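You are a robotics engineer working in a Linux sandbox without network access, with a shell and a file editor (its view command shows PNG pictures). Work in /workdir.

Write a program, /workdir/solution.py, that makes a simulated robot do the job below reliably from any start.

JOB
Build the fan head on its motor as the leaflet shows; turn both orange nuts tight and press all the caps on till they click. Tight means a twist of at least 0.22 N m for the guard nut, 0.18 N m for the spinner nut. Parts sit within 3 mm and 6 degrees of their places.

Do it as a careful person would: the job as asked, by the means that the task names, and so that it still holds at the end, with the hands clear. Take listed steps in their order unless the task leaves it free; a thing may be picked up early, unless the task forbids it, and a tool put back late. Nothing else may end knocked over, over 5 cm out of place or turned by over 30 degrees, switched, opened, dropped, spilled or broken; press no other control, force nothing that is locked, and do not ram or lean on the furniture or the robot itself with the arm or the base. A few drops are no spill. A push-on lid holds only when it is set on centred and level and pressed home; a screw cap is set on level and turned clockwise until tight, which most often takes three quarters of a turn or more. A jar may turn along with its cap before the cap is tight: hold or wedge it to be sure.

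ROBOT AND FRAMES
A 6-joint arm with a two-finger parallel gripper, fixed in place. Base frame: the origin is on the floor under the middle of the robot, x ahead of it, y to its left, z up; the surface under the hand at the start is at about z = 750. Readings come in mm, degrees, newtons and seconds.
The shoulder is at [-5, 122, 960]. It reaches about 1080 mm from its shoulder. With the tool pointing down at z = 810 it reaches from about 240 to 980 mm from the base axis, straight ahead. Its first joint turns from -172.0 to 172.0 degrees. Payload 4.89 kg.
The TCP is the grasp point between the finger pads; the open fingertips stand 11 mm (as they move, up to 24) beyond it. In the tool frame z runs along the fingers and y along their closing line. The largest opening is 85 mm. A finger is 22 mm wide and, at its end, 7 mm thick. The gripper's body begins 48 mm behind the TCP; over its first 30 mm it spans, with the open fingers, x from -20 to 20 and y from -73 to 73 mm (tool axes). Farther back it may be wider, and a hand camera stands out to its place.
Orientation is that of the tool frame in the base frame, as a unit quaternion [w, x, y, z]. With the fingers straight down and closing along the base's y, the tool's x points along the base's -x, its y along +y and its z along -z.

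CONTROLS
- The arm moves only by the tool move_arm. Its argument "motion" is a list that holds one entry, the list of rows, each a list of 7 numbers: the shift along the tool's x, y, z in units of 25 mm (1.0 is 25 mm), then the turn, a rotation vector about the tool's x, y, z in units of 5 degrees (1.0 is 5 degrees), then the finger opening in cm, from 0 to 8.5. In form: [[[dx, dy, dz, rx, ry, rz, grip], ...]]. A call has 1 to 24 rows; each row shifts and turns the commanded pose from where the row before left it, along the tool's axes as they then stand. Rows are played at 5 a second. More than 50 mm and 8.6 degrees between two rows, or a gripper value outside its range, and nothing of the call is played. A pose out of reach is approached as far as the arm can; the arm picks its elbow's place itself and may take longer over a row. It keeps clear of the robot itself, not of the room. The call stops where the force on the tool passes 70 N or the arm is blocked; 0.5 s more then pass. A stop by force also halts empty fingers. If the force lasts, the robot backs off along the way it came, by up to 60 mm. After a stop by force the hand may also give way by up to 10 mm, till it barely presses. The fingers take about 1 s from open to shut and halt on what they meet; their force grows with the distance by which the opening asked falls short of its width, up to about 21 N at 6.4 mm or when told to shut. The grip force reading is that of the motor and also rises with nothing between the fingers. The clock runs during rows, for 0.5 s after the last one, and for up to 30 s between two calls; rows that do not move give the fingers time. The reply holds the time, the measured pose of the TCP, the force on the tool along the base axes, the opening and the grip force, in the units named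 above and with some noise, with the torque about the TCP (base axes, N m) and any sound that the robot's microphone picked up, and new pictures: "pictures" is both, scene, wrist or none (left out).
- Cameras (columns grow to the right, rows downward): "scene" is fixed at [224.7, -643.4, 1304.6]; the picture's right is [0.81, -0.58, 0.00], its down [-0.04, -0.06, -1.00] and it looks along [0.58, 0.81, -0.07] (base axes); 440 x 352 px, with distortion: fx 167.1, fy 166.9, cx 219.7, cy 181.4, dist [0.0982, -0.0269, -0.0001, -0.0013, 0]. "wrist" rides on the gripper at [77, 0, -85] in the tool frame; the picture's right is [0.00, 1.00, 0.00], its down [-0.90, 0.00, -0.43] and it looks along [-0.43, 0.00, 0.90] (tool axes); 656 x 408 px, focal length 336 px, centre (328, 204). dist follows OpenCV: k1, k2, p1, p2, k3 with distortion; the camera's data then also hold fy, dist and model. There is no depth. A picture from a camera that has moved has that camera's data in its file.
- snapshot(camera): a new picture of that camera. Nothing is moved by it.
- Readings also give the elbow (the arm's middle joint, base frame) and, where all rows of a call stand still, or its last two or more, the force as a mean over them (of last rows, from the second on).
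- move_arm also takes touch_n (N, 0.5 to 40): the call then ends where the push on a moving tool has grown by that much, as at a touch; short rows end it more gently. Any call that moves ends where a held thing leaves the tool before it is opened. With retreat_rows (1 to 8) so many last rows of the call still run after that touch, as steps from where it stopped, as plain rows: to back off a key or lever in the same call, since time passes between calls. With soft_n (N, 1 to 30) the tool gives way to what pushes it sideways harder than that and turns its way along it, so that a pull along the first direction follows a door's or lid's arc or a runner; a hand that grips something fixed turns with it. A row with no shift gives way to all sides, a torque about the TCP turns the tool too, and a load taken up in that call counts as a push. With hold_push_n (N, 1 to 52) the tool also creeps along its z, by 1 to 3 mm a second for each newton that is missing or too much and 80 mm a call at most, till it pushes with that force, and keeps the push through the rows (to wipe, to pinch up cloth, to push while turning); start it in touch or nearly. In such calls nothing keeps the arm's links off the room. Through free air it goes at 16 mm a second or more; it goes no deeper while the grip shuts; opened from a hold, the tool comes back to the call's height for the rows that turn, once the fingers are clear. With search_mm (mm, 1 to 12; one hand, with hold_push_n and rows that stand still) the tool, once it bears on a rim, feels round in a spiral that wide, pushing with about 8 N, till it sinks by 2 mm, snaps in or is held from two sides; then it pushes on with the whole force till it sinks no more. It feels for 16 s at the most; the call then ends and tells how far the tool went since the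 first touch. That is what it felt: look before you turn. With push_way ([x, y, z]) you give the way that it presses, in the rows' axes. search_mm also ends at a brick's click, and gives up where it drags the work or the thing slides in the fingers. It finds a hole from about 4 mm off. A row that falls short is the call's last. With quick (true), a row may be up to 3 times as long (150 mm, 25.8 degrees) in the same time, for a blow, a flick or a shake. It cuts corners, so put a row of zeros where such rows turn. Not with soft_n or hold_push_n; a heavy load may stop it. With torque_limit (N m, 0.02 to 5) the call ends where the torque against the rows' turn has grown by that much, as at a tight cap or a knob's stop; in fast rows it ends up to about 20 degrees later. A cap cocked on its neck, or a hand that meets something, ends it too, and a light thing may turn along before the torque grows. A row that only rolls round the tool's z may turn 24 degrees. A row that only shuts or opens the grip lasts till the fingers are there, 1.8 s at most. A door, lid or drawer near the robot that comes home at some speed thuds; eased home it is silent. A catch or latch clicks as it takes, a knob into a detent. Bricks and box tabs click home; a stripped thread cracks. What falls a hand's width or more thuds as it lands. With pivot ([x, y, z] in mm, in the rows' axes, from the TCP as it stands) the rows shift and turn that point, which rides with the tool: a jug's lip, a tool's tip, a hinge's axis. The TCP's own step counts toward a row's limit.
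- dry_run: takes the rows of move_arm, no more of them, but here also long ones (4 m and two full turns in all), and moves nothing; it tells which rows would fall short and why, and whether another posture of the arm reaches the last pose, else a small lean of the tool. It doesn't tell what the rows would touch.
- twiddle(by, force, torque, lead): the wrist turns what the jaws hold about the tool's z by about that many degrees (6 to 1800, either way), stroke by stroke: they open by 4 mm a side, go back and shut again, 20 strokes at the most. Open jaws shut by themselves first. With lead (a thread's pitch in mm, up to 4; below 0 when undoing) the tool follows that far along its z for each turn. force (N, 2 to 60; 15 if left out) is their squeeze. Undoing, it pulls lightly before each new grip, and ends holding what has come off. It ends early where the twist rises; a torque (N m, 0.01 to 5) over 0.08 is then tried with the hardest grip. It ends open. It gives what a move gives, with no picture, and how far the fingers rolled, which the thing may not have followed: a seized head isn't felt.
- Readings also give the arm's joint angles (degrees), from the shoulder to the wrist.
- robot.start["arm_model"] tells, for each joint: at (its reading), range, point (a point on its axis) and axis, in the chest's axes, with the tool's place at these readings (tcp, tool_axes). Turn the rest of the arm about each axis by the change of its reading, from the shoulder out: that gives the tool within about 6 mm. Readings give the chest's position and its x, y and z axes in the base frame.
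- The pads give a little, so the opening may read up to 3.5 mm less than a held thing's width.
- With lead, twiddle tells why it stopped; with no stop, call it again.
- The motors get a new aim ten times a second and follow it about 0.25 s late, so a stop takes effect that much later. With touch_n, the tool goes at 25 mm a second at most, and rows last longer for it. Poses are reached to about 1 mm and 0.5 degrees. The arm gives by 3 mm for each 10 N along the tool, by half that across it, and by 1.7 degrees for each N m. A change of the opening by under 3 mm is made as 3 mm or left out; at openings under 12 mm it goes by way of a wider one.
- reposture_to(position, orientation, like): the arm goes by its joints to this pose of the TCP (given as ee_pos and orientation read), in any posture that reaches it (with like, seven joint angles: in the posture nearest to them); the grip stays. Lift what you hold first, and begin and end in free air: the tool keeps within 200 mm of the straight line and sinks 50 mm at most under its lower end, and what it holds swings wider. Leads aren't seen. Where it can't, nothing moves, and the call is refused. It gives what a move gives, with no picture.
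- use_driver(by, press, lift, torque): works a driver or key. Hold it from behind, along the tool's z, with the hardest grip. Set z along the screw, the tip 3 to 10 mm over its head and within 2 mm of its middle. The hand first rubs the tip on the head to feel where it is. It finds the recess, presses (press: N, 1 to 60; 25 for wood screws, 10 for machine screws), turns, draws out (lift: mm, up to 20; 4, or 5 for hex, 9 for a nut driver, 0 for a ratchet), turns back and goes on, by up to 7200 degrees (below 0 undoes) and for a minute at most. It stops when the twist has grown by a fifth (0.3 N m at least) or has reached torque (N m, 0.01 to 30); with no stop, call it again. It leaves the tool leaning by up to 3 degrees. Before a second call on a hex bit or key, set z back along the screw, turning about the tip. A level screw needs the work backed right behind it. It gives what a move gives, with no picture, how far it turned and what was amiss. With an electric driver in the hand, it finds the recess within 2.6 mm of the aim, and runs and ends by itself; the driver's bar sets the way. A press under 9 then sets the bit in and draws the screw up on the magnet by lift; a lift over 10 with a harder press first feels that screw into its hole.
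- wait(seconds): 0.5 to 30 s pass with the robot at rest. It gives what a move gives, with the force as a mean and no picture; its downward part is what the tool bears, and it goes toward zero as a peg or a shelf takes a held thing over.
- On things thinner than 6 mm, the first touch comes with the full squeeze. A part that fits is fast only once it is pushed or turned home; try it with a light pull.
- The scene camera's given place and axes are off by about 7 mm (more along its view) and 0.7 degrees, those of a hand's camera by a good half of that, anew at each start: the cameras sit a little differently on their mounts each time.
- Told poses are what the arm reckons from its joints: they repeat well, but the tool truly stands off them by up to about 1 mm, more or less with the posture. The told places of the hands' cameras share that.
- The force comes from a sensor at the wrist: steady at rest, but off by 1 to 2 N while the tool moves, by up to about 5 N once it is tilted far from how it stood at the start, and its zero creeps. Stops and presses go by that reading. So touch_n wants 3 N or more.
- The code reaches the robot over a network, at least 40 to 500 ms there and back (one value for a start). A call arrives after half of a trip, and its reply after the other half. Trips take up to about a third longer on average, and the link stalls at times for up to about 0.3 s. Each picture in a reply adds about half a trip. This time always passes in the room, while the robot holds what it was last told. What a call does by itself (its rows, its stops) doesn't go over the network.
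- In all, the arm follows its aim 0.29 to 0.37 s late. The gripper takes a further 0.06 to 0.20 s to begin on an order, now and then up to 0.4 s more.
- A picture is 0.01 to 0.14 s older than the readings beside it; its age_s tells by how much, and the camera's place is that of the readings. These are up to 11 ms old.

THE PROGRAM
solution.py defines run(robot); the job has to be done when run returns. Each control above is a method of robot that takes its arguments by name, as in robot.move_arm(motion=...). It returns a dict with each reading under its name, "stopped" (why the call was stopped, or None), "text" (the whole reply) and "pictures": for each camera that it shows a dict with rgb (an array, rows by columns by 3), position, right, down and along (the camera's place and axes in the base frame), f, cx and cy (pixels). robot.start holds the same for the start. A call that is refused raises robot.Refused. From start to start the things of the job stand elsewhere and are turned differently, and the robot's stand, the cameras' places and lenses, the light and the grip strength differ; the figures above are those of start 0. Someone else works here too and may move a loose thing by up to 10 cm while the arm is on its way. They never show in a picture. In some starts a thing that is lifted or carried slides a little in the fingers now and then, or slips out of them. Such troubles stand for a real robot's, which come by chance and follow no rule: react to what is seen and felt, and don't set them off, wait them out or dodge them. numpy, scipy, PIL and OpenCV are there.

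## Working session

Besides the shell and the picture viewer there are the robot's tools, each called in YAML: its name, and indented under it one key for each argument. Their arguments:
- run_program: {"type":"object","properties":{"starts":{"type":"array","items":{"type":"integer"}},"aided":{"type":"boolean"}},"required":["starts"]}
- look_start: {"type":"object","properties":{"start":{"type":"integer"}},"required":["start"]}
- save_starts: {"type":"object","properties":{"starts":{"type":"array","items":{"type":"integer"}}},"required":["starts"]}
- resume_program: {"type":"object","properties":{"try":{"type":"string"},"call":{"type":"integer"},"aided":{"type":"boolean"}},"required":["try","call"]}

Start 0 reads:
clock: 0.0
ee_pos: [490.9, 380.1, 1095.6]
orientation: [-0.001, -0.001, 1.0, 0.0]
force: [0.0, 0.0, 0.0]
ft_torque: [0.0, 0.0, 0.0]
opening: 85.3
grasp_force: 0.1
joint angles: [27.9, 9.4, 0.0, 86.7, 95.9, 89.9, 27.8]
elbow: [118.0, 39.0, 1378.8]
chest position: [0.0, -0.1, 960.1]
chest axes: [[1.0, 0.0, 0.0], [0.0, 1.0, 0.0], [0.0, 0.0, 1.0]]
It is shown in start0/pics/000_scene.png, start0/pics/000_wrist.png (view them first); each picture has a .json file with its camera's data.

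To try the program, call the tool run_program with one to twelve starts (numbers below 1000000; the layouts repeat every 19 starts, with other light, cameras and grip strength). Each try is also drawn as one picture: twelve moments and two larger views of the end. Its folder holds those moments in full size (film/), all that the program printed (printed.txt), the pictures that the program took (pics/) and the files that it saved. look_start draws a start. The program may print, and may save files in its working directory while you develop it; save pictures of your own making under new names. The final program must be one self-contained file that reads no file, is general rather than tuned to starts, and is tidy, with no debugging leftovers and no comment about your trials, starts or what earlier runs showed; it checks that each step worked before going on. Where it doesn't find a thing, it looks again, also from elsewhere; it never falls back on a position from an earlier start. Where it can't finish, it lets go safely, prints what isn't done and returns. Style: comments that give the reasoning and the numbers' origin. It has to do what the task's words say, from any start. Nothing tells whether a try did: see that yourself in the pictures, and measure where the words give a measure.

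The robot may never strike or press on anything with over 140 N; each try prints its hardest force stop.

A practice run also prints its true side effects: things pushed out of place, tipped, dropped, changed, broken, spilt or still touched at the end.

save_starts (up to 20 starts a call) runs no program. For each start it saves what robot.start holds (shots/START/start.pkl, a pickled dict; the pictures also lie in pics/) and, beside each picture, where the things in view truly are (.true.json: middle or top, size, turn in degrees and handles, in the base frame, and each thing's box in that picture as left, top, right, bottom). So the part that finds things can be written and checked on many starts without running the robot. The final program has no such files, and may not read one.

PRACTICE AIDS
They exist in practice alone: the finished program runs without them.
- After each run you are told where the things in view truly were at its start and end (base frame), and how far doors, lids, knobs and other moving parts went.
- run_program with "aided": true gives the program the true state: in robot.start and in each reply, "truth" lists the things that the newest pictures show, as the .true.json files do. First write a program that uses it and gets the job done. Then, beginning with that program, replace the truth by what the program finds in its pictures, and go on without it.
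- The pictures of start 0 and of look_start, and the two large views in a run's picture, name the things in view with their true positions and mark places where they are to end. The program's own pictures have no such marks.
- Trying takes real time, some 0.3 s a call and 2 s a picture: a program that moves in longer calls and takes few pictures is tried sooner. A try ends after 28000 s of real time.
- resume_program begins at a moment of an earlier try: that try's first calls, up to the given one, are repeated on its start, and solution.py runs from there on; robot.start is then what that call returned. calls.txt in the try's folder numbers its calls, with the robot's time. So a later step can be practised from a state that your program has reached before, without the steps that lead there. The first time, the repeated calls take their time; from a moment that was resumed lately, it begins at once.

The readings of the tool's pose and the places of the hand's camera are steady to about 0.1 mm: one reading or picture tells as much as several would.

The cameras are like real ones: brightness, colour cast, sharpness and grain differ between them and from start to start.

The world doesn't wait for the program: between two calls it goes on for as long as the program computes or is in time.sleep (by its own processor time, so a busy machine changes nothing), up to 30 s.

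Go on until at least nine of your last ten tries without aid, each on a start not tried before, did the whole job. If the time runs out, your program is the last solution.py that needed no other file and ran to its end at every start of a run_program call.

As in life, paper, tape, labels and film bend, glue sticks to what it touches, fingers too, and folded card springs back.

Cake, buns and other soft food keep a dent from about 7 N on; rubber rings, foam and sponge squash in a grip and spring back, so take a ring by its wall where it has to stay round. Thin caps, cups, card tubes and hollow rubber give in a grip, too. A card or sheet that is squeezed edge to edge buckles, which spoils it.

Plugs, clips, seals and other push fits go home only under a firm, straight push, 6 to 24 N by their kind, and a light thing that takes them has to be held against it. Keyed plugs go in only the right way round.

```bash
cd /workdir; ls -laR . | head -50; cat start0/pics/*.json; nproc; free -g
```

```text
.:
total 16
drwxr-xr-x  4 agent agent 4096 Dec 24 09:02 .
drwxr-xr-x 22 root  root  4096 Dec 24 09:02 ..
drwxr-xr-x  2 agent agent 4096 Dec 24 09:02 pics
drwxr-xr-x  3 agent agent 4096 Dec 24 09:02 start0

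./pics:
total 8
drwxr-xr-x 2 agent agent 4096 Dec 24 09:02 .
drwxr-xr-x 4 agent agent 4096 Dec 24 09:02 ..

./start0:
total 12
drwxr-xr-x 3 agent agent 4096 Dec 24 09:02 .
drwxr-xr-x 4 agent agent 4096 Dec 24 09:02 ..
drwxr-xr-x 2 agent agent 4096 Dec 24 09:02 pics

./start0/pics:
total 656
drwxr-xr-x 2 agent agent   4096 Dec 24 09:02 .
drwxr-xr-x 3 agent agent   4096 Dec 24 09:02 ..
-rw-r--r-- 1 agent agent    277 Jan  1  1970 000_scene.json
-rw-r--r-- 1 agent agent 232588 Jan  1  1970 000_scene.png
-rw-r--r-- 1 agent agent    191 Jan  1  1970 000_wrist.json
-rw-r--r-- 1 agent agent 419525 Jan  1  1970 000_wrist.png
{"position": [224.7, -643.4, 1304.6], "right": [0.8133, -0.5818, 0.0], "down": [-0.0396, -0.0553, -0.9977], "along": [0.5805, 0.8114, -0.0681], "f": 167.1, "cx": 219.7, "cy": 181.4, "fy": 166.9, "dist": [0.0982, -0.0269, -0.0001, -0.0013, 0], "model": "radial", "age_s": 0.095}{"position": [414.7, 381.0, 1181.8], "right": [-0.0, 1.0, 0.0021], "down": [0.9035, -0.0009, 0.4285], "along": [0.4285, 0.0018, -0.9035], "f": 335.9, "cx": 328.0, "cy": 204.0, "age_s": 0.098}2
               total        used        free      shared  buff/cache   available
Mem:               3           0           3           0           0           3
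Swap:              0           0           0
```

View /workdir/start0/pics/000_scene.png

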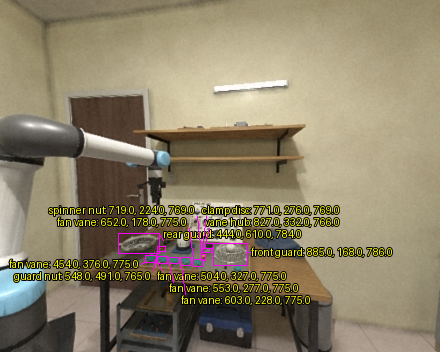

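View /workdir/start0/pics/000_wrist.png

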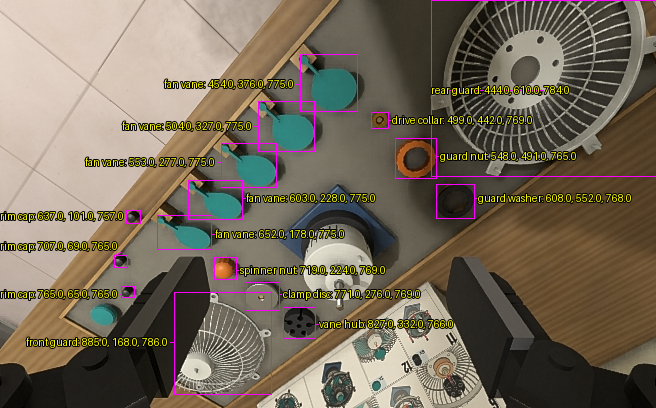

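save_starts:
  starts: [0,1,2,3,4,5,6,7,8,9,10,11,12,13,14,15,16,17,18]

```text
shots/0: start.pkl, pics/000_scene.true.json, pics/000_wrist.true.json
shots/1: start.pkl, pics/000_scene.true.json, pics/000_wrist.true.json
shots/2: start.pkl, pics/000_scene.true.json, pics/000_wrist.true.json
shots/3: start.pkl, pics/000_scene.true.json, pics/000_wrist.true.json
shots/4: start.pkl, pics/000_scene.true.json, pics/000_wrist.true.json
shots/5: start.pkl, pics/000_scene.true.json, pics/000_wrist.true.json
shots/6: start.pkl, pics/000_scene.true.json, pics/000_wrist.true.json
shots/7: start.pkl, pics/000_scene.true.json, pics/000_wrist.true.json
shots/8: start.pkl, pics/000_scene.true.json, pics/000_wrist.true.json
shots/9: start.pkl, pics/000_scene.true.json, pics/000_wrist.true.json
shots/10: start.pkl, pics/000_scene.true.json, pics/000_wrist.true.json
shots/11: start.pkl, pics/000_scene.true.json, pics/000_wrist.true.json
shots/12: start.pkl, pics/000_scene.true.json, pics/000_wrist.true.json
shots/13: start.pkl, pics/000_scene.true.json, pics/000_wrist.true.json
shots/14: start.pkl, pics/000_scene.true.json, pics/000_wrist.true.json
shots/15: start.pkl, pics/000_scene.true.json, pics/000_wrist.true.json
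shots/16: start.pkl, pics/000_scene.true.json, pics/000_wrist.true.json
shots/17: start.pkl, pics/000_scene.true.json, pics/000_wrist.true.json
shots/18: start.pkl, pics/000_scene.true.json, pics/000_wrist.true.json
```

look_start:
  start: 1

```text
clock: 0.0
ee_pos: [529.7, 116.4, 1132.7]
orientation: [0.0, 0.0, 1.0, 0.0]
force: [0.0, 0.0, 0.0]
ft_torque: [0.0, 0.0, 0.0]
opening: 85.2
grasp_force: 0.1
joint angles: [-2.1, -3.6, 0.0, 95.0, 91.4, 90.0, -2.1]
elbow: [32.9, 8.0, 1384.0]
chest position: [0.1, 0.0, 960.0]
chest axes: [[1.0, 0.0, 0.0], [0.0, 1.0, 0.0], [0.0, 0.0, 1.0]]
pictures: runs/002_start1/pics/000_scene.png, runs/002_start1/pics/000_wrist.png
```

```bash
cd /workdir; ls -R shots/0 runs; cat shots/0/pics/000_wrist.true.json; echo; cat shots/0/pics/000_scene.true.json; python3 -c "
import pickle
d=pickle.load(open('shots/0/start.pkl','rb'))
for k,v in d.items():
    if k!='pictures': print(k,v)
for k,v in d['pictures'].items():
    print(k,{a:(b if a!='rgb' else b.shape) for a,b in v.items()})
"; python3 --version; pip list 2>/dev/null
```

```text
runs:
002_start1

runs/002_start1:
pics

runs/002_start1/pics:
000_scene.json
000_scene.png
000_wrist.json
000_wrist.png

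shots/0:
pics
start.pkl

shots/0/pics:
000_scene.json
000_scene.png
000_scene.true.json
000_wrist.json
000_wrist.png
000_wrist.true.json
{"time_s": 0.0, "things": [{"name": "rear guard", "centre": [444.0, 610.0, 784.0], "size": [238.0, 214.0, 52.0], "yaw": -15.0, "tilt": 0, "foot_top_z": [758.0, 810.0], "box": [431, 0, 656, 176]}, {"name": "guard washer", "centre": [608.0, 552.0, 768.0], "size": [50.0, 50.0, 3.0], "yaw": -45.0, "tilt": 0, "foot_top_z": [767.0, 770.0], "box": [436, 184, 474, 218]}, {"name": "drive collar", "centre": [499.0, 442.0, 769.0], "size": [19.0, 19.0, 6.0], "yaw": -45.0, "tilt": 0, "foot_top_z": [766.0, 772.0], "box": [371, 112, 388, 128]}, {"name": "vane hub", "centre": [827.0, 332.0, 766.0], "size": [52.0, 52.0, 16.0], "yaw": -45.0, "tilt": 0, "foot_top_z": [758.0, 774.0], "box": [283, 307, 315, 338]}, {"name": "fan vane", "centre": [454.0, 376.0, 775.0], "size": [76.0, 52.0, 22.0], "yaw": 45.0, "tilt": 9, "foot_top_z": [758.0, 793.0], "box": [300, 54, 357, 111]}, {"name": "fan vane", "centre": [504.0, 327.0, 775.0], "size": [76.0, 52.0, 22.0], "yaw": 45.0, "tilt": 9, "foot_top_z": [758.0, 793.0], "box": [258, 101, 314, 151]}, {"name": "fan vane", "centre": [553.0, 277.0, 775.0], "size": [76.0, 52.0, 22.0], "yaw": 45.0, "tilt": 9, "foot_top_z": [758.0, 793.0], "box": [221, 143, 276, 187]}, {"name": "fan vane", "centre": [603.0, 228.0, 775.0], "size": [76.0, 52.0, 22.0], "yaw": 45.0, "tilt": 9, "foot_top_z": [758.0, 793.0], "box": [188, 180, 242, 219]}, {"name": "fan vane", "centre": [652.0, 178.0, 775.0], "size": [76.0, 52.0, 22.0], "yaw": 45.0, "tilt": 9, "foot_top_z": [758.0, 793.0], "box": [157, 215, 211, 249]}, {"name": "clamp disc", "centre": [771.0, 276.0, 769.0], "size": [52.0, 52.0, 5.0], "yaw": -45.0, "tilt": 0, "foot_top_z": [767.0, 772.0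], "box": [245, 282, 279, 310]}, {"name": "front guard", "centre": [885.0, 168.0, 786.0], "size": [236.0, 207.0, 57.0], "yaw": -15.0, "tilt": 0, "foot_top_z": [758.0, 815.0], "box": [174, 292, 271, 394]}, {"name": "guard nut", "centre": [548.0, 491.0, 765.0], "size": [50.0, 50.0, 14.0], "yaw": -45.0, "tilt": 0, "foot_top_z": [758.0, 772.0], "box": [395, 138, 436, 178]}, {"name": "spinner nut", "centre": [719.0, 224.0, 769.0], "size": [30.0, 30.0, 22.0], "yaw": -45.0, "tilt": 0, "foot_top_z": [758.0, 780.0], "box": [214, 257, 236, 279]}, {"name": "rim cap", "centre": [637.0, 101.0, 757.0], "size": [14.0, 14.0, 14.0], "yaw": 23.0, "tilt": 0, "foot_top_z": [750.0, 764.0], "box": [126, 210, 140, 223]}, {"name": "rim cap", "centre": [707.0, 69.0, 765.0], "size": [14.0, 14.0, 14.0], "yaw": -77.0, "tilt": 0, "foot_top_z": [758.0, 772.0], "box": [114, 255, 127, 267]}, {"name": "rim cap", "centre": [765.0, 65.0, 765.0], "size": [14.0, 14.0, 14.0], "yaw": -45.0, "tilt": 0, "foot_top_z": [758.0, 772.0], "box": [121, 286, 134, 297]}]}
{"time_s": 0.0, "things": [{"name": "rear guard", "centre": [444.0, 610.0, 784.0], "size": [238.0, 214.0, 52.0], "yaw": -15.0, "tilt": 0, "foot_top_z": [758.0, 810.0], "box": [118, 233, 159, 253]}, {"name": "guard washer", "centre": [608.0, 552.0, 768.0], "size": [50.0, 50.0, 3.0], "yaw": -45.0, "tilt": 0, "foot_top_z": [767.0, 770.0]}, {"name": "drive collar", "centre": [499.0, 442.0, 769.0], "size": [19.0, 19.0, 6.0], "yaw": -45.0, "tilt": 0, "foot_top_z": [766.0, 772.0]}, {"name": "vane hub", "centre": [827.0, 332.0, 766.0], "size": [52.0, 52.0, 16.0], "yaw": -45.0, "tilt": 0, "foot_top_z": [758.0, 774.0], "box": [205, 243, 213, 248]}, {"name": "fan vane", "centre": [454.0, 376.0, 775.0], "size": [76.0, 52.0, 22.0], "yaw": 45.0, "tilt": 9, "foot_top_z":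 [758.0, 793.0], "box": [145, 255, 156, 262]}, {"name": "fan vane", "centre": [504.0, 327.0, 775.0], "size": [76.0, 52.0, 22.0], "yaw": 45.0, "tilt": 9, "foot_top_z": [758.0, 793.0], "box": [157, 256, 167, 263]}, {"name": "fan vane", "centre": [553.0, 277.0, 775.0], "size": [76.0, 52.0, 22.0], "yaw": 45.0, "tilt": 9, "foot_top_z": [758.0, 793.0], "box": [169, 257, 178, 263]}, {"name": "fan vane", "centre": [603.0, 228.0, 775.0], "size": [76.0, 52.0, 22.0], "yaw": 45.0, "tilt": 9, "foot_top_z": [758.0, 793.0], "box": [181, 257, 190, 265]}, {"name": "fan vane", "centre": [652.0, 178.0, 775.0], "size": [76.0, 52.0, 22.0], "yaw": 45.0, "tilt": 9, "foot_top_z": [758.0, 793.0], "box": [193, 259, 202, 266]}, {"name": "clamp disc", "centre": [771.0, 276.0, 769.0], "size": [52.0, 52.0, 5.0], "yaw": -45.0, "tilt": 0, "foot_top_z": [767.0, 772.0], "box": [202, 248, 210, 252]}, {"name": "front guard", "centre": [885.0, 168.0, 786.0], "size": [236.0, 207.0, 57.0], "yaw": -15.0, "tilt": 0, "foot_top_z": [758.0, 815.0], "box": [213, 243, 247, 265]}, {"name": "guard nut", "centre": [548.0, 491.0, 765.0], "size": [50.0, 50.0, 14.0], "yaw": -45.0, "tilt": 0, "foot_top_z": [758.0, 772.0], "box": [157, 246, 165, 251]}, {"name": "spinner nut", "centre": [719.0, 224.0, 769.0], "size": [30.0, 30.0, 22.0], "yaw": -45.0, "tilt": 0, "foot_top_z": [758.0, 780.0], "box": [201, 254, 205, 260]}, {"name": "rim cap", "centre": [637.0, 101.0, 757.0], "size": [14.0, 14.0, 14.0], "yaw": 23.0, "tilt": 0, "foot_top_z": [750.0, 764.0]}, {"name": "rim cap", "centre": [707.0, 69.0, 765.0], "size": [14.0, 14.0, 14.0], "yaw": -77.0, "tilt": 0, "foot_top_z": [758.0, 772.0]}, {"name": "rim cap", "centre": [765.0, 65.0, 765.0], "size": [14.0, 14.0, 14.0], "yaw": -45.0, "tilt": 0, "foot_top_z": [758.0, 772.0]}]}stopped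 None
text clock: 0.0
ee_pos: [490.9, 380.1, 1095.6]
orientation: [-0.001, -0.001, 1.0, 0.0]
force: [0.0, 0.0, 0.0]
ft_torque: [0.0, 0.0, 0.0]
opening: 85.3
grasp_force: 0.1
joint angles: [27.9, 9.4, 0.0, 86.7, 95.9, 89.9, 27.8]
elbow: [118.0, 39.0, 1378.8]
chest position: [0.0, -0.1, 960.1]
chest axes: [[1.0, 0.0, 0.0], [0.0, 1.0, 0.0], [0.0, 0.0, 1.0]]
clock 0.0
ee_pos [490.9, 380.1, 1095.6]
orientation [-0.001, -0.001, 1.0, 0.0]
force [0.0, 0.0, 0.0]
ft_torque [0.0, 0.0, 0.0]
opening 85.3
grasp_force 0.1
joint angles [27.9, 9.4, 0.0, 86.7, 95.9, 89.9, 27.8]
elbow [118.0, 39.0, 1378.8]
chest position [0.0, -0.1, 960.1]
chest axes [[1.0, 0.0, 0.0], [0.0, 1.0, 0.0], [0.0, 0.0, 1.0]]
arm_model {'at': [27.89, 9.4, 0.0, 86.67, 95.95, 89.95, 27.82], 'range': [[-170.0, 170.0], [-95.0, 112.0], [0.0, 0.0], [2.0, 164.0], [-66.0, 273.0], [-170.0, 170.0], [-175.0, 175.0]], 'point': [[60.0, 0.0, 0.0], [-4.6, 122.0, 0.0], [-4.6, 122.0, 0.0], [118.1, 38.7, 419.3], [462.6, 221.0, 377.9], [403.2, 333.3, 377.9], [491.3, 380.0, 277.6]], 'axis': [[0.0, 0.0, 1.0], [-0.4678, 0.8838, 0.0], [0.0, 0.0, 0.0], [-0.4678, 0.8838, 0.0], [0.4678, -0.8838, 0.0], [-0.8838, -0.4678, 0.0021], [-0.0023, -0.0001, -1.0]], 'slides': [False, False, False, False, False, False, False], 'tcp': [491.0, 380.0, 135.6], 'tool_axes': [[-1.0, -0.0013, 0.0023], [-0.0013, 1.0, -0.0001], [-0.0023, -0.0001, -1.0]]}
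scene {'position': array([ 224.7, -643.4, 1304.6]), 'right': array([ 0.8133, -0.5818,  0.    ]), 'down': array([-0.0396, -0.0553, -0.9977]), 'along': array([ 0.5805,  0.8114, -0.0681]), 'f': 167.1, 'cx': 219.7, 'cy': 181.4, 'fy': 166.9, 'dist': array([ 0.0982, -0.0269, -0.0001, -0.0013,  0.    ]), 'model': 'radial', 'age_s': 0.095, 'rgb': (352, 440, 3)}
wrist {'position': array([ 414.7,  381. , 1181.8]), 'right': array([-0.    ,  1.    ,  0.0021]), 'down': array([ 9.035e-01, -9.000e-04,  4.285e-01]), 'along': array([ 0.4285,  0.0018, -0.9035]), 'f': 335.9, 'cx': 328.0, 'cy': 204.0, 'age_s': 0.098, 'rgb': (408, 656, 3)}
Python 3.13.15
```

View /workdir/runs/002_start1/pics/000_wrist.png

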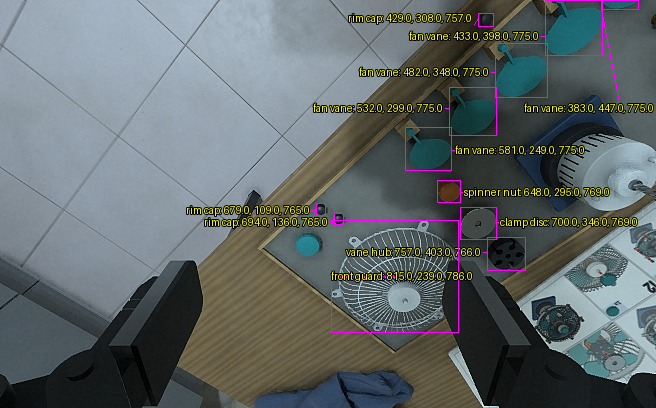

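```bash
cd /workdir; python3 -c "
import numpy, scipy, cv2, PIL; print(numpy.__version__, scipy.__version__, cv2.__version__, PIL.__version__)
try:
    import matplotlib; print('mpl')
except Exception as e: print(e)
"
mkdir -p tmp; cat > tmp/ov.py <<'E'
import pickle, json, numpy as np, cv2
ims=[]
for s in range(19):
    d=pickle.load(open(f'shots/{s}/start.pkl','rb'))
    im=d['pictures']['wrist']['rgb'][:,:,::-1].copy()
    cv2.putText(im,str(s),(10,30),0,1,(0,0,255),2)
    ims.append(im)
    T={}
    for c in ('scene','wrist'):
        for t in json.load(open(f'shots/{s}/pics/000_{c}.true.json'))['things']:
            T[(t['name'],tuple(t['centre']))]=t
    print('==',s,d['ee_pos'],d['joint angles'],d['chest position'], d['pictures']['scene']['position'], d['pictures']['wrist']['f'],d['pictures']['wrist']['rgb'].shape, d['pictures']['scene']['f'],d['pictures']['scene']['rgb'].shape)
    for k,t in T.items(): print('   ',t['name'],t['centre'],t['size'],t['yaw'],t['tilt'])
ims.append(ims[0]*0)
for k in range(0,20,6):
    g=ims[k:k+6]
    while len(g)<6: g.append(ims[0]*0)
    cv2.imwrite(f'tmp/ov{k//6}.png',np.vstack([np.hstack(g[i:i+2]) for i in (0,2,4)]))
E
python3 tmp/ov.py
```

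```text
2.3.5 1.16.1 4.12.0 12.3.0
No module named 'matplotlib'
== 0 [490.9, 380.1, 1095.6] [27.9, 9.4, 0.0, 86.7, 95.9, 89.9, 27.8] [0.0, -0.1, 960.1] [ 224.7 -643.4 1304.6] 335.9 (408, 656, 3) 167.1 (352, 440, 3)
    rear guard [444.0, 610.0, 784.0] [238.0, 214.0, 52.0] -15.0 0
    guard washer [608.0, 552.0, 768.0] [50.0, 50.0, 3.0] -45.0 0
    drive collar [499.0, 442.0, 769.0] [19.0, 19.0, 6.0] -45.0 0
    vane hub [827.0, 332.0, 766.0] [52.0, 52.0, 16.0] -45.0 0
    fan vane [454.0, 376.0, 775.0] [76.0, 52.0, 22.0] 45.0 9
    fan vane [504.0, 327.0, 775.0] [76.0, 52.0, 22.0] 45.0 9
    fan vane [553.0, 277.0, 775.0] [76.0, 52.0, 22.0] 45.0 9
    fan vane [603.0, 228.0, 775.0] [76.0, 52.0, 22.0] 45.0 9
    fan vane [652.0, 178.0, 775.0] [76.0, 52.0, 22.0] 45.0 9
    clamp disc [771.0, 276.0, 769.0] [52.0, 52.0, 5.0] -45.0 0
    front guard [885.0, 168.0, 786.0] [236.0, 207.0, 57.0] -15.0 0
    guard nut [548.0, 491.0, 765.0] [50.0, 50.0, 14.0] -45.0 0
    spinner nut [719.0, 224.0, 769.0] [30.0, 30.0, 22.0] -45.0 0
    rim cap [637.0, 101.0, 757.0] [14.0, 14.0, 14.0] 23.0 0
    rim cap [707.0, 69.0, 765.0] [14.0, 14.0, 14.0] -77.0 0
    rim cap [765.0, 65.0, 765.0] [14.0, 14.0, 14.0] -45.0 0
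== 1 [529.7, 116.4, 1132.7] [-2.1, -3.6, 0.0, 95.0, 91.4, 90.0, -2.1] [0.1, 0.0, 960.0] [ 221.2  500.9 1297.2] 335.9 (408, 656, 3) 152.2 (352, 440, 3)
    rear guard [373.0, 680.0, 784.0] [238.0, 214.0, 52.0] -15.0 0
    guard washer [537.0, 622.0, 768.0] [50.0, 50.0, 3.0] -45.0 0
    drive collar [428.0, 513.0, 769.0] [19.0, 19.0, 6.0] -45.0 0
    vane hub [757.0, 403.0, 766.0] [52.0, 52.0, 16.0] -45.0 0
    fan vane [383.0, 447.0, 775.0] [76.0, 52.0, 22.0] 45.0 9
    fan vane [433.0, 398.0, 775.0] [76.0, 52.0, 22.0] 45.0 9
    fan vane [482.0, 348.0, 775.0] [76.0, 52.0, 22.0] 45.0 9
    fan vane [532.0, 299.0, 775.0] [76.0, 52.0, 22.0] 45.0 9
    fan vane [581.0, 249.0, 775.0] [76.0, 52.0, 22.0] 45.0 9
    clamp disc [700.0, 346.0, 769.0] [52.0, 52.0, 5.0] -45.0 0
    front guard [815.0, 239.0, 786.0] [236.0, 207.0, 57.0] -15.0 0
    guard nut [477.0, 562.0, 765.0] [50.0, 50.0, 14.0] -45.0 0
    spinner nut [648.0, 295.0, 769.0] [30.0, 30.0, 22.0] -45.0 0
    rim cap [429.0, 308.0, 757.0] [14.0, 14.0, 14.0] -13.0 0
    rim cap [679.0, 109.0, 765.0] [14.0, 14.0, 14.0] -38.0 0
    rim cap [694.0, 136.0, 765.0] [14.0, 14.0, 14.0] -45.0 0
== 2 [146.2, 541.0, 1121.5] [66.8, 5.4, 0.0, 87.4, 92.7, 89.9, 66.8] [-0.0, -0.0, 960.2] [ 400.5 -492.5 1301.9] 335.9 (408, 656, 3) 163.3 (352, 440, 3)
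    rear guard [409.0, 786.0, 784.0] [238.0, 214.0, 52.0] -15.0 0
    guard washer [573.0, 728.0, 768.0] [50.0, 50.0, 3.0] -45.0 0
    drive collar [463.0, 619.0, 769.0] [19.0, 19.0, 6.0] -45.0 0
    vane hub [792.0, 509.0, 766.0] [52.0, 52.0, 16.0] -45.0 0
    fan vane [419.0, 553.0, 775.0] [76.0, 52.0, 22.0] 45.0 9
    fan vane [468.0, 504.0, 775.0] [76.0, 52.0, 22.0] 45.0 9
    fan vane [518.0, 454.0, 775.0] [76.0, 52.0, 22.0] 45.0 9
    fan vane [567.0, 405.0, 775.0] [76.0, 52.0, 22.0] 45.0 9
    fan vane [617.0, 355.0, 775.0] [76.0, 52.0, 22.0] 45.0 9
    clamp disc [735.0, 453.0, 769.0] [52.0, 52.0, 5.0] -45.0 0
    front guard [850.0, 345.0, 786.0] [236.0, 207.0, 57.0] -15.0 0
    guard nut [545.0, 636.0, 765.0] [50.0, 50.0, 14.0] 156.0 0
    spinner nut [665.0, 437.0, 769.0] [30.0, 30.0, 22.0] -177.0 0
    rim cap [666.0, 305.0, 765.0] [14.0, 14.0, 14.0] -45.0 0
    rim cap [369.0, 602.0, 765.0] [14.0, 14.0, 14.0] -45.0 0
    rim cap [672.0, 267.0, 765.0] [14.0, 14.0, 14.0] -14.0 0
== 3 [556.5, 64.5, 1059.5] [-8.1, -0.1, 0.0, 102.4, 102.4, 90.1, -8.1] [0.1, 0.1, 960.0] [  55.   500.6 1458.6] 335.9 (408, 656, 3) 179.9 (352, 440, 3)
    rear guard [409.0, 716.0, 784.0] [238.0, 214.0, 52.0] -15.0 0
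    guard washer [573.0, 658.0, 768.0] [50.0, 50.0, 3.0] -45.0 0
    vane hub [792.0, 438.0, 766.0] [52.0, 52.0, 16.0] -45.0 0
    fan vane [419.0, 482.0, 775.0] [76.0, 52.0, 22.0] 45.0 9
    fan vane [468.0, 433.0, 775.0] [76.0, 52.0, 22.0] 45.0 9
    fan vane [518.0, 383.0, 775.0] [76.0, 52.0, 22.0] 45.0 9
    fan vane [567.0, 334.0, 775.0] [76.0, 52.0, 22.0] 45.0 9
    fan vane [617.0, 284.0, 775.0] [76.0, 52.0, 22.0] 45.0 9
    clamp disc [735.0, 382.0, 769.0] [52.0, 52.0, 5.0] -45.0 0
    front guard [850.0, 274.0, 786.0] [236.0, 207.0, 57.0] -15.0 0
    guard nut [513.0, 598.0, 765.0] [50.0, 50.0, 14.0] -45.0 0
    spinner nut [684.0, 330.0, 769.0] [30.0, 30.0, 22.0] -45.0 0
    rim cap [576.0, 233.0, 757.0] [14.0, 14.0, 14.0] 31.0 0
    rim cap [694.0, 180.0, 765.0] [14.0, 14.0, 14.0] 90.0 0
    rim cap [730.0, 171.0, 765.0] [14.0, 14.0, 14.0] -45.0 0
    hub cap [774.0, 124.0, 769.0] [38.0, 38.0, 10.0] -45.0 0
== 4 [572.0, 129.8, 1040.8] [-0.5, 4.4, 0.0, 100.5, 104.8, 90.0, -0.4] [0.1, -0.1, 960.1] [ 399.1 -642.4 1302.5] 335.9 (408, 656, 3) 169.5 (352, 440, 3)
    rear guard [388.0, 658.0, 784.0] [238.0, 214.0, 52.0] 122.0 0
    vane hub [792.0, 368.0, 766.0] [52.0, 52.0, 16.0] -45.0 0
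    fan vane [419.0, 412.0, 775.0] [76.0, 52.0, 22.0] 45.0 9
    fan vane [468.0, 362.0, 775.0] [76.0, 52.0, 22.0] 45.0 9
    fan vane [518.0, 313.0, 775.0] [76.0, 52.0, 22.0] 45.0 9
    fan vane [567.0, 263.0, 775.0] [76.0, 52.0, 22.0] 45.0 9
    fan vane [617.0, 214.0, 775.0] [76.0, 52.0, 22.0] 45.0 9
    clamp disc [735.0, 311.0, 769.0] [52.0, 52.0, 5.0] -45.0 0
    front guard [850.0, 204.0, 786.0] [236.0, 207.0, 57.0] -15.0 0
    guard nut [513.0, 527.0, 765.0] [50.0, 50.0, 14.0] -45.0 0
    spinner nut [703.0, 365.0, 769.0] [30.0, 30.0, 22.0] 36.0 0
    rim cap [553.0, 185.0, 757.0] [14.0, 14.0, 14.0] 170.0 0
    rim cap [634.0, 143.0, 765.0] [14.0, 14.0, 14.0] -125.0 0
    rim cap [730.0, 100.0, 765.0] [14.0, 14.0, 14.0] -45.0 0
    hub cap [774.0, 53.0, 769.0] [38.0, 38.0, 10.0] -45.0 0
    motor housing [633.0, 428.0, 833.0] [120.0, 120.0, 150.0] -45.0 0
== 5 [64.5, 453.9, 1050.8] [72.2, -6.5, 0.0, 109.7, 103.2, 90.0, 72.3] [-0.0, -0.1, 960.2] [ 223.  -493.2 1301.6] 335.9 (408, 656, 3) 218.8 (352, 440, 3)
    rear guard [515.0, 751.0, 784.0] [238.0, 214.0, 52.0] -15.0 0
    vane hub [898.0, 474.0, 766.0] [52.0, 52.0, 16.0] -45.0 0
    fan vane [525.0, 518.0, 775.0] [76.0, 52.0, 22.0] 45.0 9
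    fan vane [574.0, 468.0, 775.0] [76.0, 52.0, 22.0] 45.0 9
    fan vane [624.0, 419.0, 775.0] [76.0, 52.0, 22.0] 45.0 9
    fan vane [673.0, 369.0, 775.0] [76.0, 52.0, 22.0] 45.0 9
    fan vane [723.0, 320.0, 775.0] [76.0, 52.0, 22.0] 45.0 9
    clamp disc [841.0, 417.0, 769.0] [52.0, 52.0, 5.0] -45.0 0
    front guard [956.0, 310.0, 786.0] [236.0, 207.0, 57.0] -15.0 0
    guard nut [619.0, 633.0, 765.0] [50.0, 50.0, 14.0] -45.0 0
    spinner nut [793.0, 461.0, 769.0] [30.0, 30.0, 22.0] -51.0 0
    rim cap [433.0, 500.0, 757.0] [14.0, 14.0, 14.0] -55.0 88
    rim cap [355.0, 603.0, 757.0] [14.0, 14.0, 14.0] 1.0 0
    rim cap [415.0, 581.0, 765.0] [14.0, 14.0, 14.0] 1.0 0
    hub cap [880.0, 159.0, 769.0] [38.0, 38.0, 10.0] -45.0 0
== 6 [544.3, 298.9, 1133.9] [18.1, 8.2, 0.0, 82.5, 90.8, 90.0, 18.0] [-0.1, 0.2, 960.1] [  52.6 -642.3 1304.6] 335.9 (408, 656, 3) 187.6 (352, 440, 3)
    rear guard [373.0, 751.0, 784.0] [238.0, 214.0, 52.0] -15.0 0
    guard washer [537.0, 693.0, 768.0] [50.0, 50.0, 3.0] -45.0 0
    drive collar [428.0, 583.0, 769.0] [19.0, 19.0, 6.0] -45.0 0
    vane hub [757.0, 474.0, 766.0] [52.0, 52.0, 16.0] -45.0 0
    fan vane [383.0, 518.0, 775.0] [76.0, 52.0, 22.0] 45.0 9
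    fan vane [433.0, 468.0, 775.0] [76.0, 52.0, 22.0] 45.0 9
    fan vane [482.0, 419.0, 775.0] [76.0, 52.0, 22.0] 45.0 9
    fan vane [532.0, 369.0, 775.0] [76.0, 52.0, 22.0] 45.0 9
    fan vane [581.0, 320.0, 775.0] [76.0, 52.0, 22.0] 45.0 9
    clamp disc [700.0, 417.0, 769.0] [52.0, 52.0, 5.0] -45.0 0
    front guard [815.0, 310.0, 786.0] [236.0, 207.0, 57.0] -15.0 0
    guard nut [503.0, 595.0, 765.0] [50.0, 50.0, 14.0] 26.0 0
    spinner nut [648.0, 366.0, 769.0] [30.0, 30.0, 22.0] -45.0 0
    rim cap [631.0, 270.0, 765.0] [14.0, 14.0, 14.0] -45.0 0
    rim cap [657.0, 192.0, 765.0] [14.0, 14.0, 14.0] 35.0 0
    rim cap [694.0, 206.0, 765.0] [14.0, 14.0, 14.0] -45.0 0
== 7 [533.9, 41.3, 1091.4] [-11.4, -4.4, 0.0, 101.8, 97.4, 90.0, -11.4] [-0.2, -0.1, 960.1] [ 219.6 -644.1 1459.4] 335.9 (408, 656, 3) 198.1 (352, 440, 3)
    rear guard [409.0, 786.0, 784.0] [238.0, 214.0, 52.0] -15.0 0
    vane hub [759.0, 554.0, 766.0] [52.0, 52.0, 16.0] -135.0 0
    fan vane [419.0, 553.0, 775.0] [76.0, 52.0, 22.0] 45.0 9
    fan vane [468.0, 504.0, 775.0] [76.0, 52.0, 22.0] 45.0 9
    fan vane [518.0, 454.0, 775.0] [76.0, 52.0, 22.0] 45.0 9
    fan vane [567.0, 405.0, 775.0] [76.0, 52.0, 22.0] 45.0 9
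    fan vane [617.0, 355.0, 775.0] [76.0, 52.0, 22.0] 45.0 9
    clamp disc [735.0, 453.0, 769.0] [52.0, 52.0, 5.0] -45.0 0
    front guard [850.0, 345.0, 786.0] [236.0, 207.0, 57.0] -15.0 0
    guard nut [513.0, 668.0, 765.0] [50.0, 50.0, 14.0] -45.0 0
    spinner nut [684.0, 401.0, 769.0] [30.0, 30.0, 22.0] -45.0 0
    rim cap [699.0, 223.0, 765.0] [14.0, 14.0, 14.0] 123.0 0
    rim cap [630.0, 254.0, 757.0] [14.0, 14.0, 14.0] 164.0 0
    rim cap [730.0, 242.0, 765.0] [14.0, 14.0, 14.0] -45.0 0
    hub cap [774.0, 194.0, 769.0] [38.0, 38.0, 10.0] -45.0 0
== 8 [340.8, 482.1, 1125.9] [45.9, 6.7, 0.0, 85.3, 92.1, 90.0, 45.9] [0.2, 0.0, 960.0] [  56.1 -494.8 1463.6] 335.9 (408, 656, 3) 191.7 (352, 440, 3)
    rear guard [550.0, 645.0, 784.0] [238.0, 214.0, 52.0] -15.0 0
    guard washer [714.0, 587.0, 768.0] [50.0, 50.0, 3.0] -45.0 0
    drive collar [605.0, 477.0, 769.0] [19.0, 19.0, 6.0] -45.0 0
    vane hub [933.0, 368.0, 766.0] [52.0, 52.0, 16.0] -45.0 0
    fan vane [560.0, 412.0, 775.0] [76.0, 52.0, 22.0] 45.0 9
    fan vane [610.0, 362.0, 775.0] [76.0, 52.0, 22.0] 45.0 9
    fan vane [659.0, 313.0, 775.0] [76.0, 52.0, 22.0] 45.0 9
    fan vane [709.0, 263.0, 775.0] [76.0, 52.0, 22.0] 45.0 9
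    fan vane [758.0, 214.0, 775.0] [76.0, 52.0, 22.0] 45.0 9
    clamp disc [877.0, 311.0, 769.0] [52.0, 52.0, 5.0] -45.0 0
    front guard [991.0, 204.0, 786.0] [236.0, 207.0, 57.0] -15.0 0
    guard nut [654.0, 527.0, 765.0] [50.0, 50.0, 14.0] -45.0 0
    spinner nut [788.0, 286.0, 769.0] [30.0, 30.0, 22.0] 129.0 0
    rim cap [511.0, 461.0, 765.0] [14.0, 14.0, 14.0] -45.0 0
    rim cap [792.0, 92.0, 757.0] [14.0, 14.0, 14.0] -169.0 0
    rim cap [496.0, 425.0, 765.0] [14.0, 14.0, 14.0] 75.0 0
== 9 [599.3, 197.3, 1068.8] [6.5, 9.8, 0.0, 90.1, 99.9, 89.9, 6.7] [0.0, 0.1, 959.9] [  53.7 -496.2 1458.9] 335.9 (408, 656, 3) 181.4 (352, 440, 3)
    rear guard [444.0, 680.0, 784.0] [238.0, 214.0, 52.0] -15.0 0
    drive collar [499.0, 513.0, 769.0] [19.0, 19.0, 6.0] -45.0 0
    vane hub [827.0, 403.0, 766.0] [52.0, 52.0, 16.0] -45.0 0
    fan vane [454.0, 447.0, 775.0] [76.0, 52.0, 22.0] 45.0 9
    fan vane [504.0, 398.0, 775.0] [76.0, 52.0, 22.0] 45.0 9
    fan vane [553.0, 348.0, 775.0] [76.0, 52.0, 22.0] 45.0 9
    fan vane [603.0, 299.0, 775.0] [76.0, 52.0, 22.0] 45.0 9
    fan vane [652.0, 249.0, 775.0] [76.0, 52.0, 22.0] 45.0 9
    clamp disc [771.0, 346.0, 769.0] [52.0, 52.0, 5.0] -45.0 0
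    front guard [885.0, 239.0, 786.0] [236.0, 207.0, 57.0] -15.0 0
    guard nut [548.0, 562.0, 765.0] [50.0, 50.0, 14.0] -45.0 0
    spinner nut [705.0, 371.0, 769.0] [30.0, 30.0, 22.0] 33.0 0
    rim cap [750.0, 104.0, 765.0] [14.0, 14.0, 14.0] 56.0 0
    rim cap [733.0, 168.0, 765.0] [14.0, 14.0, 14.0] -45.0 0
    rim cap [765.0, 136.0, 765.0] [14.0, 14.0, 14.0] -45.0 0
    hub cap [810.0, 88.0, 769.0] [38.0, 38.0, 10.0] -45.0 0
== 10 [532.5, 63.8, 1137.8] [-8.7, -4.6, 0.0, 95.1, 90.4, 89.8, -8.3] [0.1, -0.0, 960.0] [  55.1  498.8 1458.8] 335.9 (408, 656, 3) 180.3 (352, 440, 3)
    rear guard [444.0, 751.0, 784.0] [238.0, 214.0, 52.0] -15.0 0
    guard washer [608.0, 693.0, 768.0] [50.0, 50.0, 3.0] -45.0 0
    vane hub [827.0, 474.0, 766.0] [52.0, 52.0, 16.0] -45.0 0
    fan vane [454.0, 518.0, 775.0] [76.0, 52.0, 22.0] 45.0 9
    fan vane [504.0, 468.0, 775.0] [76.0, 52.0, 22.0] 45.0 9
    fan vane [553.0, 419.0, 775.0] [76.0, 52.0, 22.0] 45.0 9
    fan vane [603.0, 369.0, 775.0] [76.0, 52.0, 22.0] 45.0 9
    fan vane [652.0, 320.0, 775.0] [76.0, 52.0, 22.0] 45.0 9
    clamp disc [771.0, 417.0, 769.0] [52.0, 52.0, 5.0] -45.0 0
    front guard [885.0, 310.0, 786.0] [236.0, 207.0, 57.0] -15.0 0
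    guard nut [548.0, 633.0, 765.0] [50.0, 50.0, 14.0] -45.0 0
    spinner nut [692.0, 414.0, 769.0] [30.0, 30.0, 22.0] -142.0 0
    rim cap [701.0, 270.0, 765.0] [14.0, 14.0, 14.0] -45.0 0
    rim cap [687.0, 230.0, 765.0] [14.0, 14.0, 14.0] 88.0 0
    rim cap [765.0, 206.0, 765.0] [14.0, 14.0, 14.0] -45.0 0
    hub cap [810.0, 159.0, 769.0] [38.0, 38.0, 10.0] -45.0 0
== 11 [244.0, 364.7, 1051.9] [44.0, -13.3, 0.0, 115.0, 101.6, 90.0, 44.0] [0.1, 0.2, 960.1] [ 220.6 -642.4 1302.2] 335.9 (408, 656, 3) 208.4 (352, 440, 3)
    rear guard [409.0, 645.0, 784.0] [238.0, 214.0, 52.0] -15.0 0
    drive collar [463.0, 477.0, 769.0] [19.0, 19.0, 6.0] -45.0 0
    vane hub [792.0, 368.0, 766.0] [52.0, 52.0, 16.0] -45.0 0
    fan vane [419.0, 412.0, 775.0] [76.0, 52.0, 22.0] 45.0 9
    fan vane [468.0, 362.0, 775.0] [76.0, 52.0, 22.0] 45.0 9
    fan vane [518.0, 313.0, 775.0] [76.0, 52.0, 22.0] 45.0 9
    fan vane [567.0, 263.0, 775.0] [76.0, 52.0, 22.0] 45.0 9
    fan vane [617.0, 214.0, 775.0] [76.0, 52.0, 22.0] 45.0 9
    clamp disc [735.0, 311.0, 769.0] [52.0, 52.0, 5.0] -45.0 0
    front guard [850.0, 204.0, 786.0] [236.0, 207.0, 57.0] -15.0 0
    guard nut [531.0, 472.0, 765.0] [50.0, 50.0, 14.0] 46.0 0
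    spinner nut [651.0, 303.0, 769.0] [30.0, 30.0, 22.0] 109.0 0
    rim cap [767.0, -30.0, 757.0] [14.0, 14.0, 14.0] -152.0 0
    rim cap [369.0, 461.0, 765.0] [14.0, 14.0, 14.0] -45.0 0
    rim cap [695.0, 88.0, 765.0] [14.0, 14.0, 14.0] 103.0 0
    rim cap [213.0, 534.0, 757.0] [14.0, 14.0, 14.0] 136.0 0
== 12 [575.4, 190.3, 1124.8] [6.2, 5.6, 0.0, 86.8, 92.3, 90.0, 6.2] [-0.2, 0.1, 960.1] [ 401.4 -643.2 1300.9] 335.9 (408, 656, 3) 208.8 (352, 440, 3)
    rear guard [409.0, 645.0, 784.0] [238.0, 214.0, 52.0] -15.0 0
    guard washer [573.0, 587.0, 768.0] [50.0, 50.0, 3.0] -45.0 0
    drive collar [463.0, 477.0, 769.0] [19.0, 19.0, 6.0] -45.0 0
    vane hub [792.0, 368.0, 766.0] [52.0, 52.0, 16.0] -45.0 0
    fan vane [419.0, 412.0, 775.0] [76.0, 52.0, 22.0] 45.0 9
    fan vane [468.0, 362.0, 775.0] [76.0, 52.0, 22.0] 45.0 9
    fan vane [518.0, 313.0, 775.0] [76.0, 52.0, 22.0] 45.0 9
    fan vane [567.0, 263.0, 775.0] [76.0, 52.0, 22.0] 45.0 9
    fan vane [617.0, 214.0, 775.0] [76.0, 52.0, 22.0] 45.0 9
    clamp disc [735.0, 311.0, 769.0] [52.0, 52.0, 5.0] -45.0 0
    front guard [850.0, 204.0, 786.0] [236.0, 207.0, 57.0] -15.0 0
    guard nut [506.0, 448.0, 765.0] [50.0, 50.0, 14.0] -130.0 0
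    spinner nut [684.0, 260.0, 769.0] [30.0, 30.0, 22.0] -45.0 0
    rim cap [718.0, 20.0, 757.0] [14.0, 14.0, 14.0] 89.0 0
    rim cap [603.0, 138.0, 757.0] [14.0, 14.0, 14.0] 43.0 0
    rim cap [730.0, 100.0, 765.0] [14.0, 14.0, 14.0] -45.0 0
== 13 [539.6, 150.9, 1044.0] [1.9, 0.7, 0.0, 103.9, 104.5, 89.8, 1.9] [0.0, -0.1, 959.9] [ 220.  -641.9 1304.5] 335.9 (408, 656, 3) 162.1 (352, 440, 3)
    rear guard [409.0, 645.0, 784.0] [238.0, 214.0, 52.0] -15.0 0
    drive collar [463.0, 477.0, 769.0] [19.0, 19.0, 6.0] -45.0 0
    vane hub [792.0, 368.0, 766.0] [52.0, 52.0, 16.0] -45.0 0
    fan vane [419.0, 412.0, 775.0] [76.0, 52.0, 22.0] 45.0 9
    fan vane [468.0, 362.0, 775.0] [76.0, 52.0, 22.0] 45.0 9
    fan vane [518.0, 313.0, 775.0] [76.0, 52.0, 22.0] 45.0 9
    fan vane [567.0, 263.0, 775.0] [76.0, 52.0, 22.0] 45.0 9
    fan vane [617.0, 214.0, 775.0] [76.0, 52.0, 22.0] 45.0 9
    clamp disc [735.0, 311.0, 769.0] [52.0, 52.0, 5.0] -45.0 0
    front guard [850.0, 204.0, 786.0] [236.0, 207.0, 57.0] -15.0 0
    guard nut [513.0, 527.0, 765.0] [50.0, 50.0, 14.0] -45.0 0
    spinner nut [692.0, 356.0, 769.0] [30.0, 30.0, 22.0] -168.0 0
    rim cap [649.0, 76.0, 757.0] [14.0, 14.0, 14.0] 134.0 87
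    rim cap [601.0, 138.0, 757.0] [14.0, 14.0, 14.0] 59.0 0
    rim cap [730.0, 100.0, 765.0] [14.0, 14.0, 14.0] -45.0 0
    hub cap [774.0, 53.0, 769.0] [38.0, 38.0, 10.0] -45.0 0
== 14 [572.1, 74.2, 1098.7] [-6.8, 1.3, 0.0, 95.2, 96.6, 89.9, -6.8] [0.1, 0.0, 960.1] [  55.2  499.4 1458.9] 335.9 (408, 656, 3) 178.4 (352, 440, 3)
    rear guard [515.0, 680.0, 784.0] [238.0, 214.0, 52.0] -15.0 0
    guard washer [679.0, 622.0, 768.0] [50.0, 50.0, 3.0] -45.0 0
    vane hub [898.0, 403.0, 766.0] [52.0, 52.0, 16.0] -45.0 0
    fan vane [525.0, 447.0, 775.0] [76.0, 52.0, 22.0] 45.0 9
    fan vane [574.0, 398.0, 775.0] [76.0, 52.0, 22.0] 45.0 9
    fan vane [624.0, 348.0, 775.0] [76.0, 52.0, 22.0] 45.0 9
    fan vane [673.0, 299.0, 775.0] [76.0, 52.0, 22.0] 45.0 9
    fan vane [723.0, 249.0, 775.0] [76.0, 52.0, 22.0] 45.0 9
    clamp disc [841.0, 346.0, 769.0] [52.0, 52.0, 5.0] -45.0 0
    front guard [956.0, 239.0, 786.0] [236.0, 207.0, 57.0] -15.0 0
    guard nut [619.0, 562.0, 765.0] [50.0, 50.0, 14.0] -45.0 0
    spinner nut [756.0, 322.0, 769.0] [30.0, 30.0, 22.0] 110.0 0
    rim cap [772.0, 199.0, 765.0] [14.0, 14.0, 14.0] -45.0 0
    rim cap [639.0, 241.0, 757.0] [14.0, 14.0, 14.0] -82.0 0
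    rim cap [836.0, 136.0, 765.0] [14.0, 14.0, 14.0] -45.0 0
    hub cap [880.0, 88.0, 769.0] [38.0, 38.0, 10.0] -45.0 0
== 15 [297.9, 354.0, 1102.1] [37.9, -11.7, 0.0, 106.4, 94.8, 90.1, 38.0] [-0.0, 0.0, 959.8] [ 221.8 -642.5 1302.6] 335.9 (408, 656, 3) 212.6 (352, 440, 3)
    rear guard [373.0, 610.0, 784.0] [238.0, 214.0, 52.0] -15.0 0
    guard washer [537.0, 552.0, 768.0] [50.0, 50.0, 3.0] -45.0 0
    drive collar [428.0, 442.0, 769.0] [19.0, 19.0, 6.0] -45.0 0
    vane hub [757.0, 332.0, 766.0] [52.0, 52.0, 16.0] -45.0 0
    fan vane [383.0, 376.0, 775.0] [76.0, 52.0, 22.0] 45.0 9
    fan vane [433.0, 327.0, 775.0] [76.0, 52.0, 22.0] 45.0 9
    fan vane [482.0, 277.0, 775.0] [76.0, 52.0, 22.0] 45.0 9
    fan vane [532.0, 228.0, 775.0] [76.0, 52.0, 22.0] 45.0 9
    fan vane [581.0, 178.0, 775.0] [76.0, 52.0, 22.0] 45.0 9
    clamp disc [700.0, 276.0, 769.0] [52.0, 52.0, 5.0] -45.0 0
    front guard [815.0, 168.0, 786.0] [236.0, 207.0, 57.0] -15.0 0
    guard nut [477.0, 491.0, 765.0] [50.0, 50.0, 14.0] -45.0 0
    spinner nut [648.0, 224.0, 769.0] [30.0, 30.0, 22.0] -45.0 0
    rim cap [294.0, 440.0, 765.0] [14.0, 14.0, 14.0] 179.0 0
    rim cap [296.0, 372.0, 757.0] [14.0, 14.0, 14.0] -149.0 0
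    rim cap [272.0, 393.0, 757.0] [14.0, 14.0, 14.0] 107.0 0
== 16 [421.4, 220.6, 1063.6] [13.0, -11.3, 0.0, 111.7, 100.4, 90.0, 13.0] [0.1, 0.2, 960.1] [ 222.  -642.1 1304.9] 335.9 (408, 656, 3) 179.1 (352, 440, 3)
    rear guard [545.0, 666.0, 785.0] [238.0, 214.0, 52.0] 44.0 1
    guard washer [679.0, 552.0, 768.0] [50.0, 50.0, 3.0] -45.0 0
    drive collar [569.0, 442.0, 769.0] [19.0, 19.0, 6.0] -45.0 0
    vane hub [898.0, 332.0, 766.0] [52.0, 52.0, 16.0] -45.0 0
    fan vane [525.0, 376.0, 775.0] [76.0, 52.0, 22.0] 45.0 10
    fan vane [574.0, 327.0, 775.0] [76.0, 52.0, 22.0] 45.0 10
    fan vane [624.0, 277.0, 775.0] [76.0, 52.0, 22.0] 45.0 10
    fan vane [673.0, 228.0, 775.0] [76.0, 52.0, 22.0] 45.0 10
    fan vane [722.0, 179.0, 773.0] [76.0, 52.0, 22.0] 44.0 31
    clamp disc [841.0, 276.0, 769.0] [52.0, 52.0, 5.0] -45.0 0
    front guard [956.0, 168.0, 786.0] [236.0, 207.0, 57.0] -15.0 0
    guard nut [619.0, 491.0, 765.0] [50.0, 50.0, 14.0] -45.0 0
    spinner nut [750.0, 255.0, 769.0] [30.0, 30.0, 22.0] -88.0 0
    rim cap [750.0, 59.0, 757.0] [14.0, 14.0, 14.0] 86.0 0
    rim cap [337.0, 536.0, 765.0] [14.0, 14.0, 14.0] -56.0 0
    rim cap [605.0, 203.0, 757.0] [14.0, 14.0, 14.0] 43.0 0
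== 17 [602.5, -48.2, 1040.3] [-19.3, 6.6, 0.0, 98.2, 104.8, 90.0, -19.3] [-0.0, 0.0, 959.9] [ 222.2 -494.4 1299.7] 335.9 (408, 656, 3) 192.4 (352, 440, 3)
    rear guard [479.0, 716.0, 784.0] [238.0, 214.0, 52.0] -15.0 0
    vane hub [863.0, 438.0, 766.0] [52.0, 52.0, 16.0] -45.0 0
    fan vane [490.0, 482.0, 775.0] [76.0, 52.0, 22.0] 45.0 9
    fan vane [539.0, 433.0, 775.0] [76.0, 52.0, 22.0] 45.0 9
    fan vane [589.0, 383.0, 775.0] [76.0, 52.0, 22.0] 45.0 9
    fan vane [638.0, 334.0, 775.0] [76.0, 52.0, 22.0] 45.0 9
    fan vane [687.0, 284.0, 775.0] [76.0, 52.0, 22.0] 45.0 9
    clamp disc [806.0, 382.0, 769.0] [52.0, 52.0, 5.0] -45.0 0
    front guard [921.0, 274.0, 786.0] [236.0, 207.0, 57.0] -15.0 0
    guard nut [583.0, 597.0, 765.0] [50.0, 50.0, 14.0] -45.0 0
    spinner nut [712.0, 371.0, 769.0] [30.0, 30.0, 22.0] -137.0 0
    rim cap [736.0, 190.0, 765.0] [14.0, 14.0, 14.0] -166.0 0
    rim cap [711.0, 169.0, 757.0] [14.0, 14.0, 14.0] -20.0 0
    rim cap [800.0, 171.0, 765.0] [14.0, 14.0, 14.0] -45.0 0
    hub cap [845.0, 124.0, 769.0] [38.0, 38.0, 10.0] -45.0 0
== 18 [495.3, 287.1, 1097.9] [18.5, 1.9, 0.0, 94.7, 96.7, 90.0, 18.5] [0.2, -0.0, 959.9] [  55.2  502.2 1459.2] 335.9 (408, 656, 3) 174.4 (352, 440, 3)
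    rear guard [585.0, 680.0, 784.0] [238.0, 214.0, 52.0] -15.0 0
    guard washer [750.0, 622.0, 768.0] [50.0, 50.0, 3.0] -45.0 0
    drive collar [640.0, 513.0, 769.0] [19.0, 19.0, 6.0] -45.0 0
    vane hub [969.0, 403.0, 766.0] [52.0, 52.0, 16.0] -45.0 0
    fan vane [596.0, 447.0, 775.0] [76.0, 52.0, 22.0] 45.0 9
    fan vane [645.0, 398.0, 775.0] [76.0, 52.0, 22.0] 45.0 9
    fan vane [695.0, 348.0, 775.0] [76.0, 52.0, 22.0] 45.0 9
    fan vane [744.0, 299.0, 775.0] [76.0, 52.0, 22.0] 45.0 9
    fan vane [794.0, 249.0, 775.0] [76.0, 52.0, 22.0] 45.0 9
    clamp disc [912.0, 346.0, 769.0] [52.0, 52.0, 5.0] -45.0 0
    front guard [1027.0, 239.0, 786.0] [236.0, 207.0, 57.0] -15.0 0
    guard nut [689.0, 562.0, 765.0] [50.0, 50.0, 14.0] -45.0 0
    spinner nut [861.0, 295.0, 769.0] [30.0, 30.0, 22.0] -45.0 0
    rim cap [823.0, 135.0, 757.0] [14.0, 14.0, 14.0] 116.0 0
    rim cap [504.0, 448.0, 757.0] [14.0, 14.0, 14.0] -54.0 0
    rim cap [890.0, 115.0, 765.0] [14.0, 14.0, 14.0] -45.0 0
```

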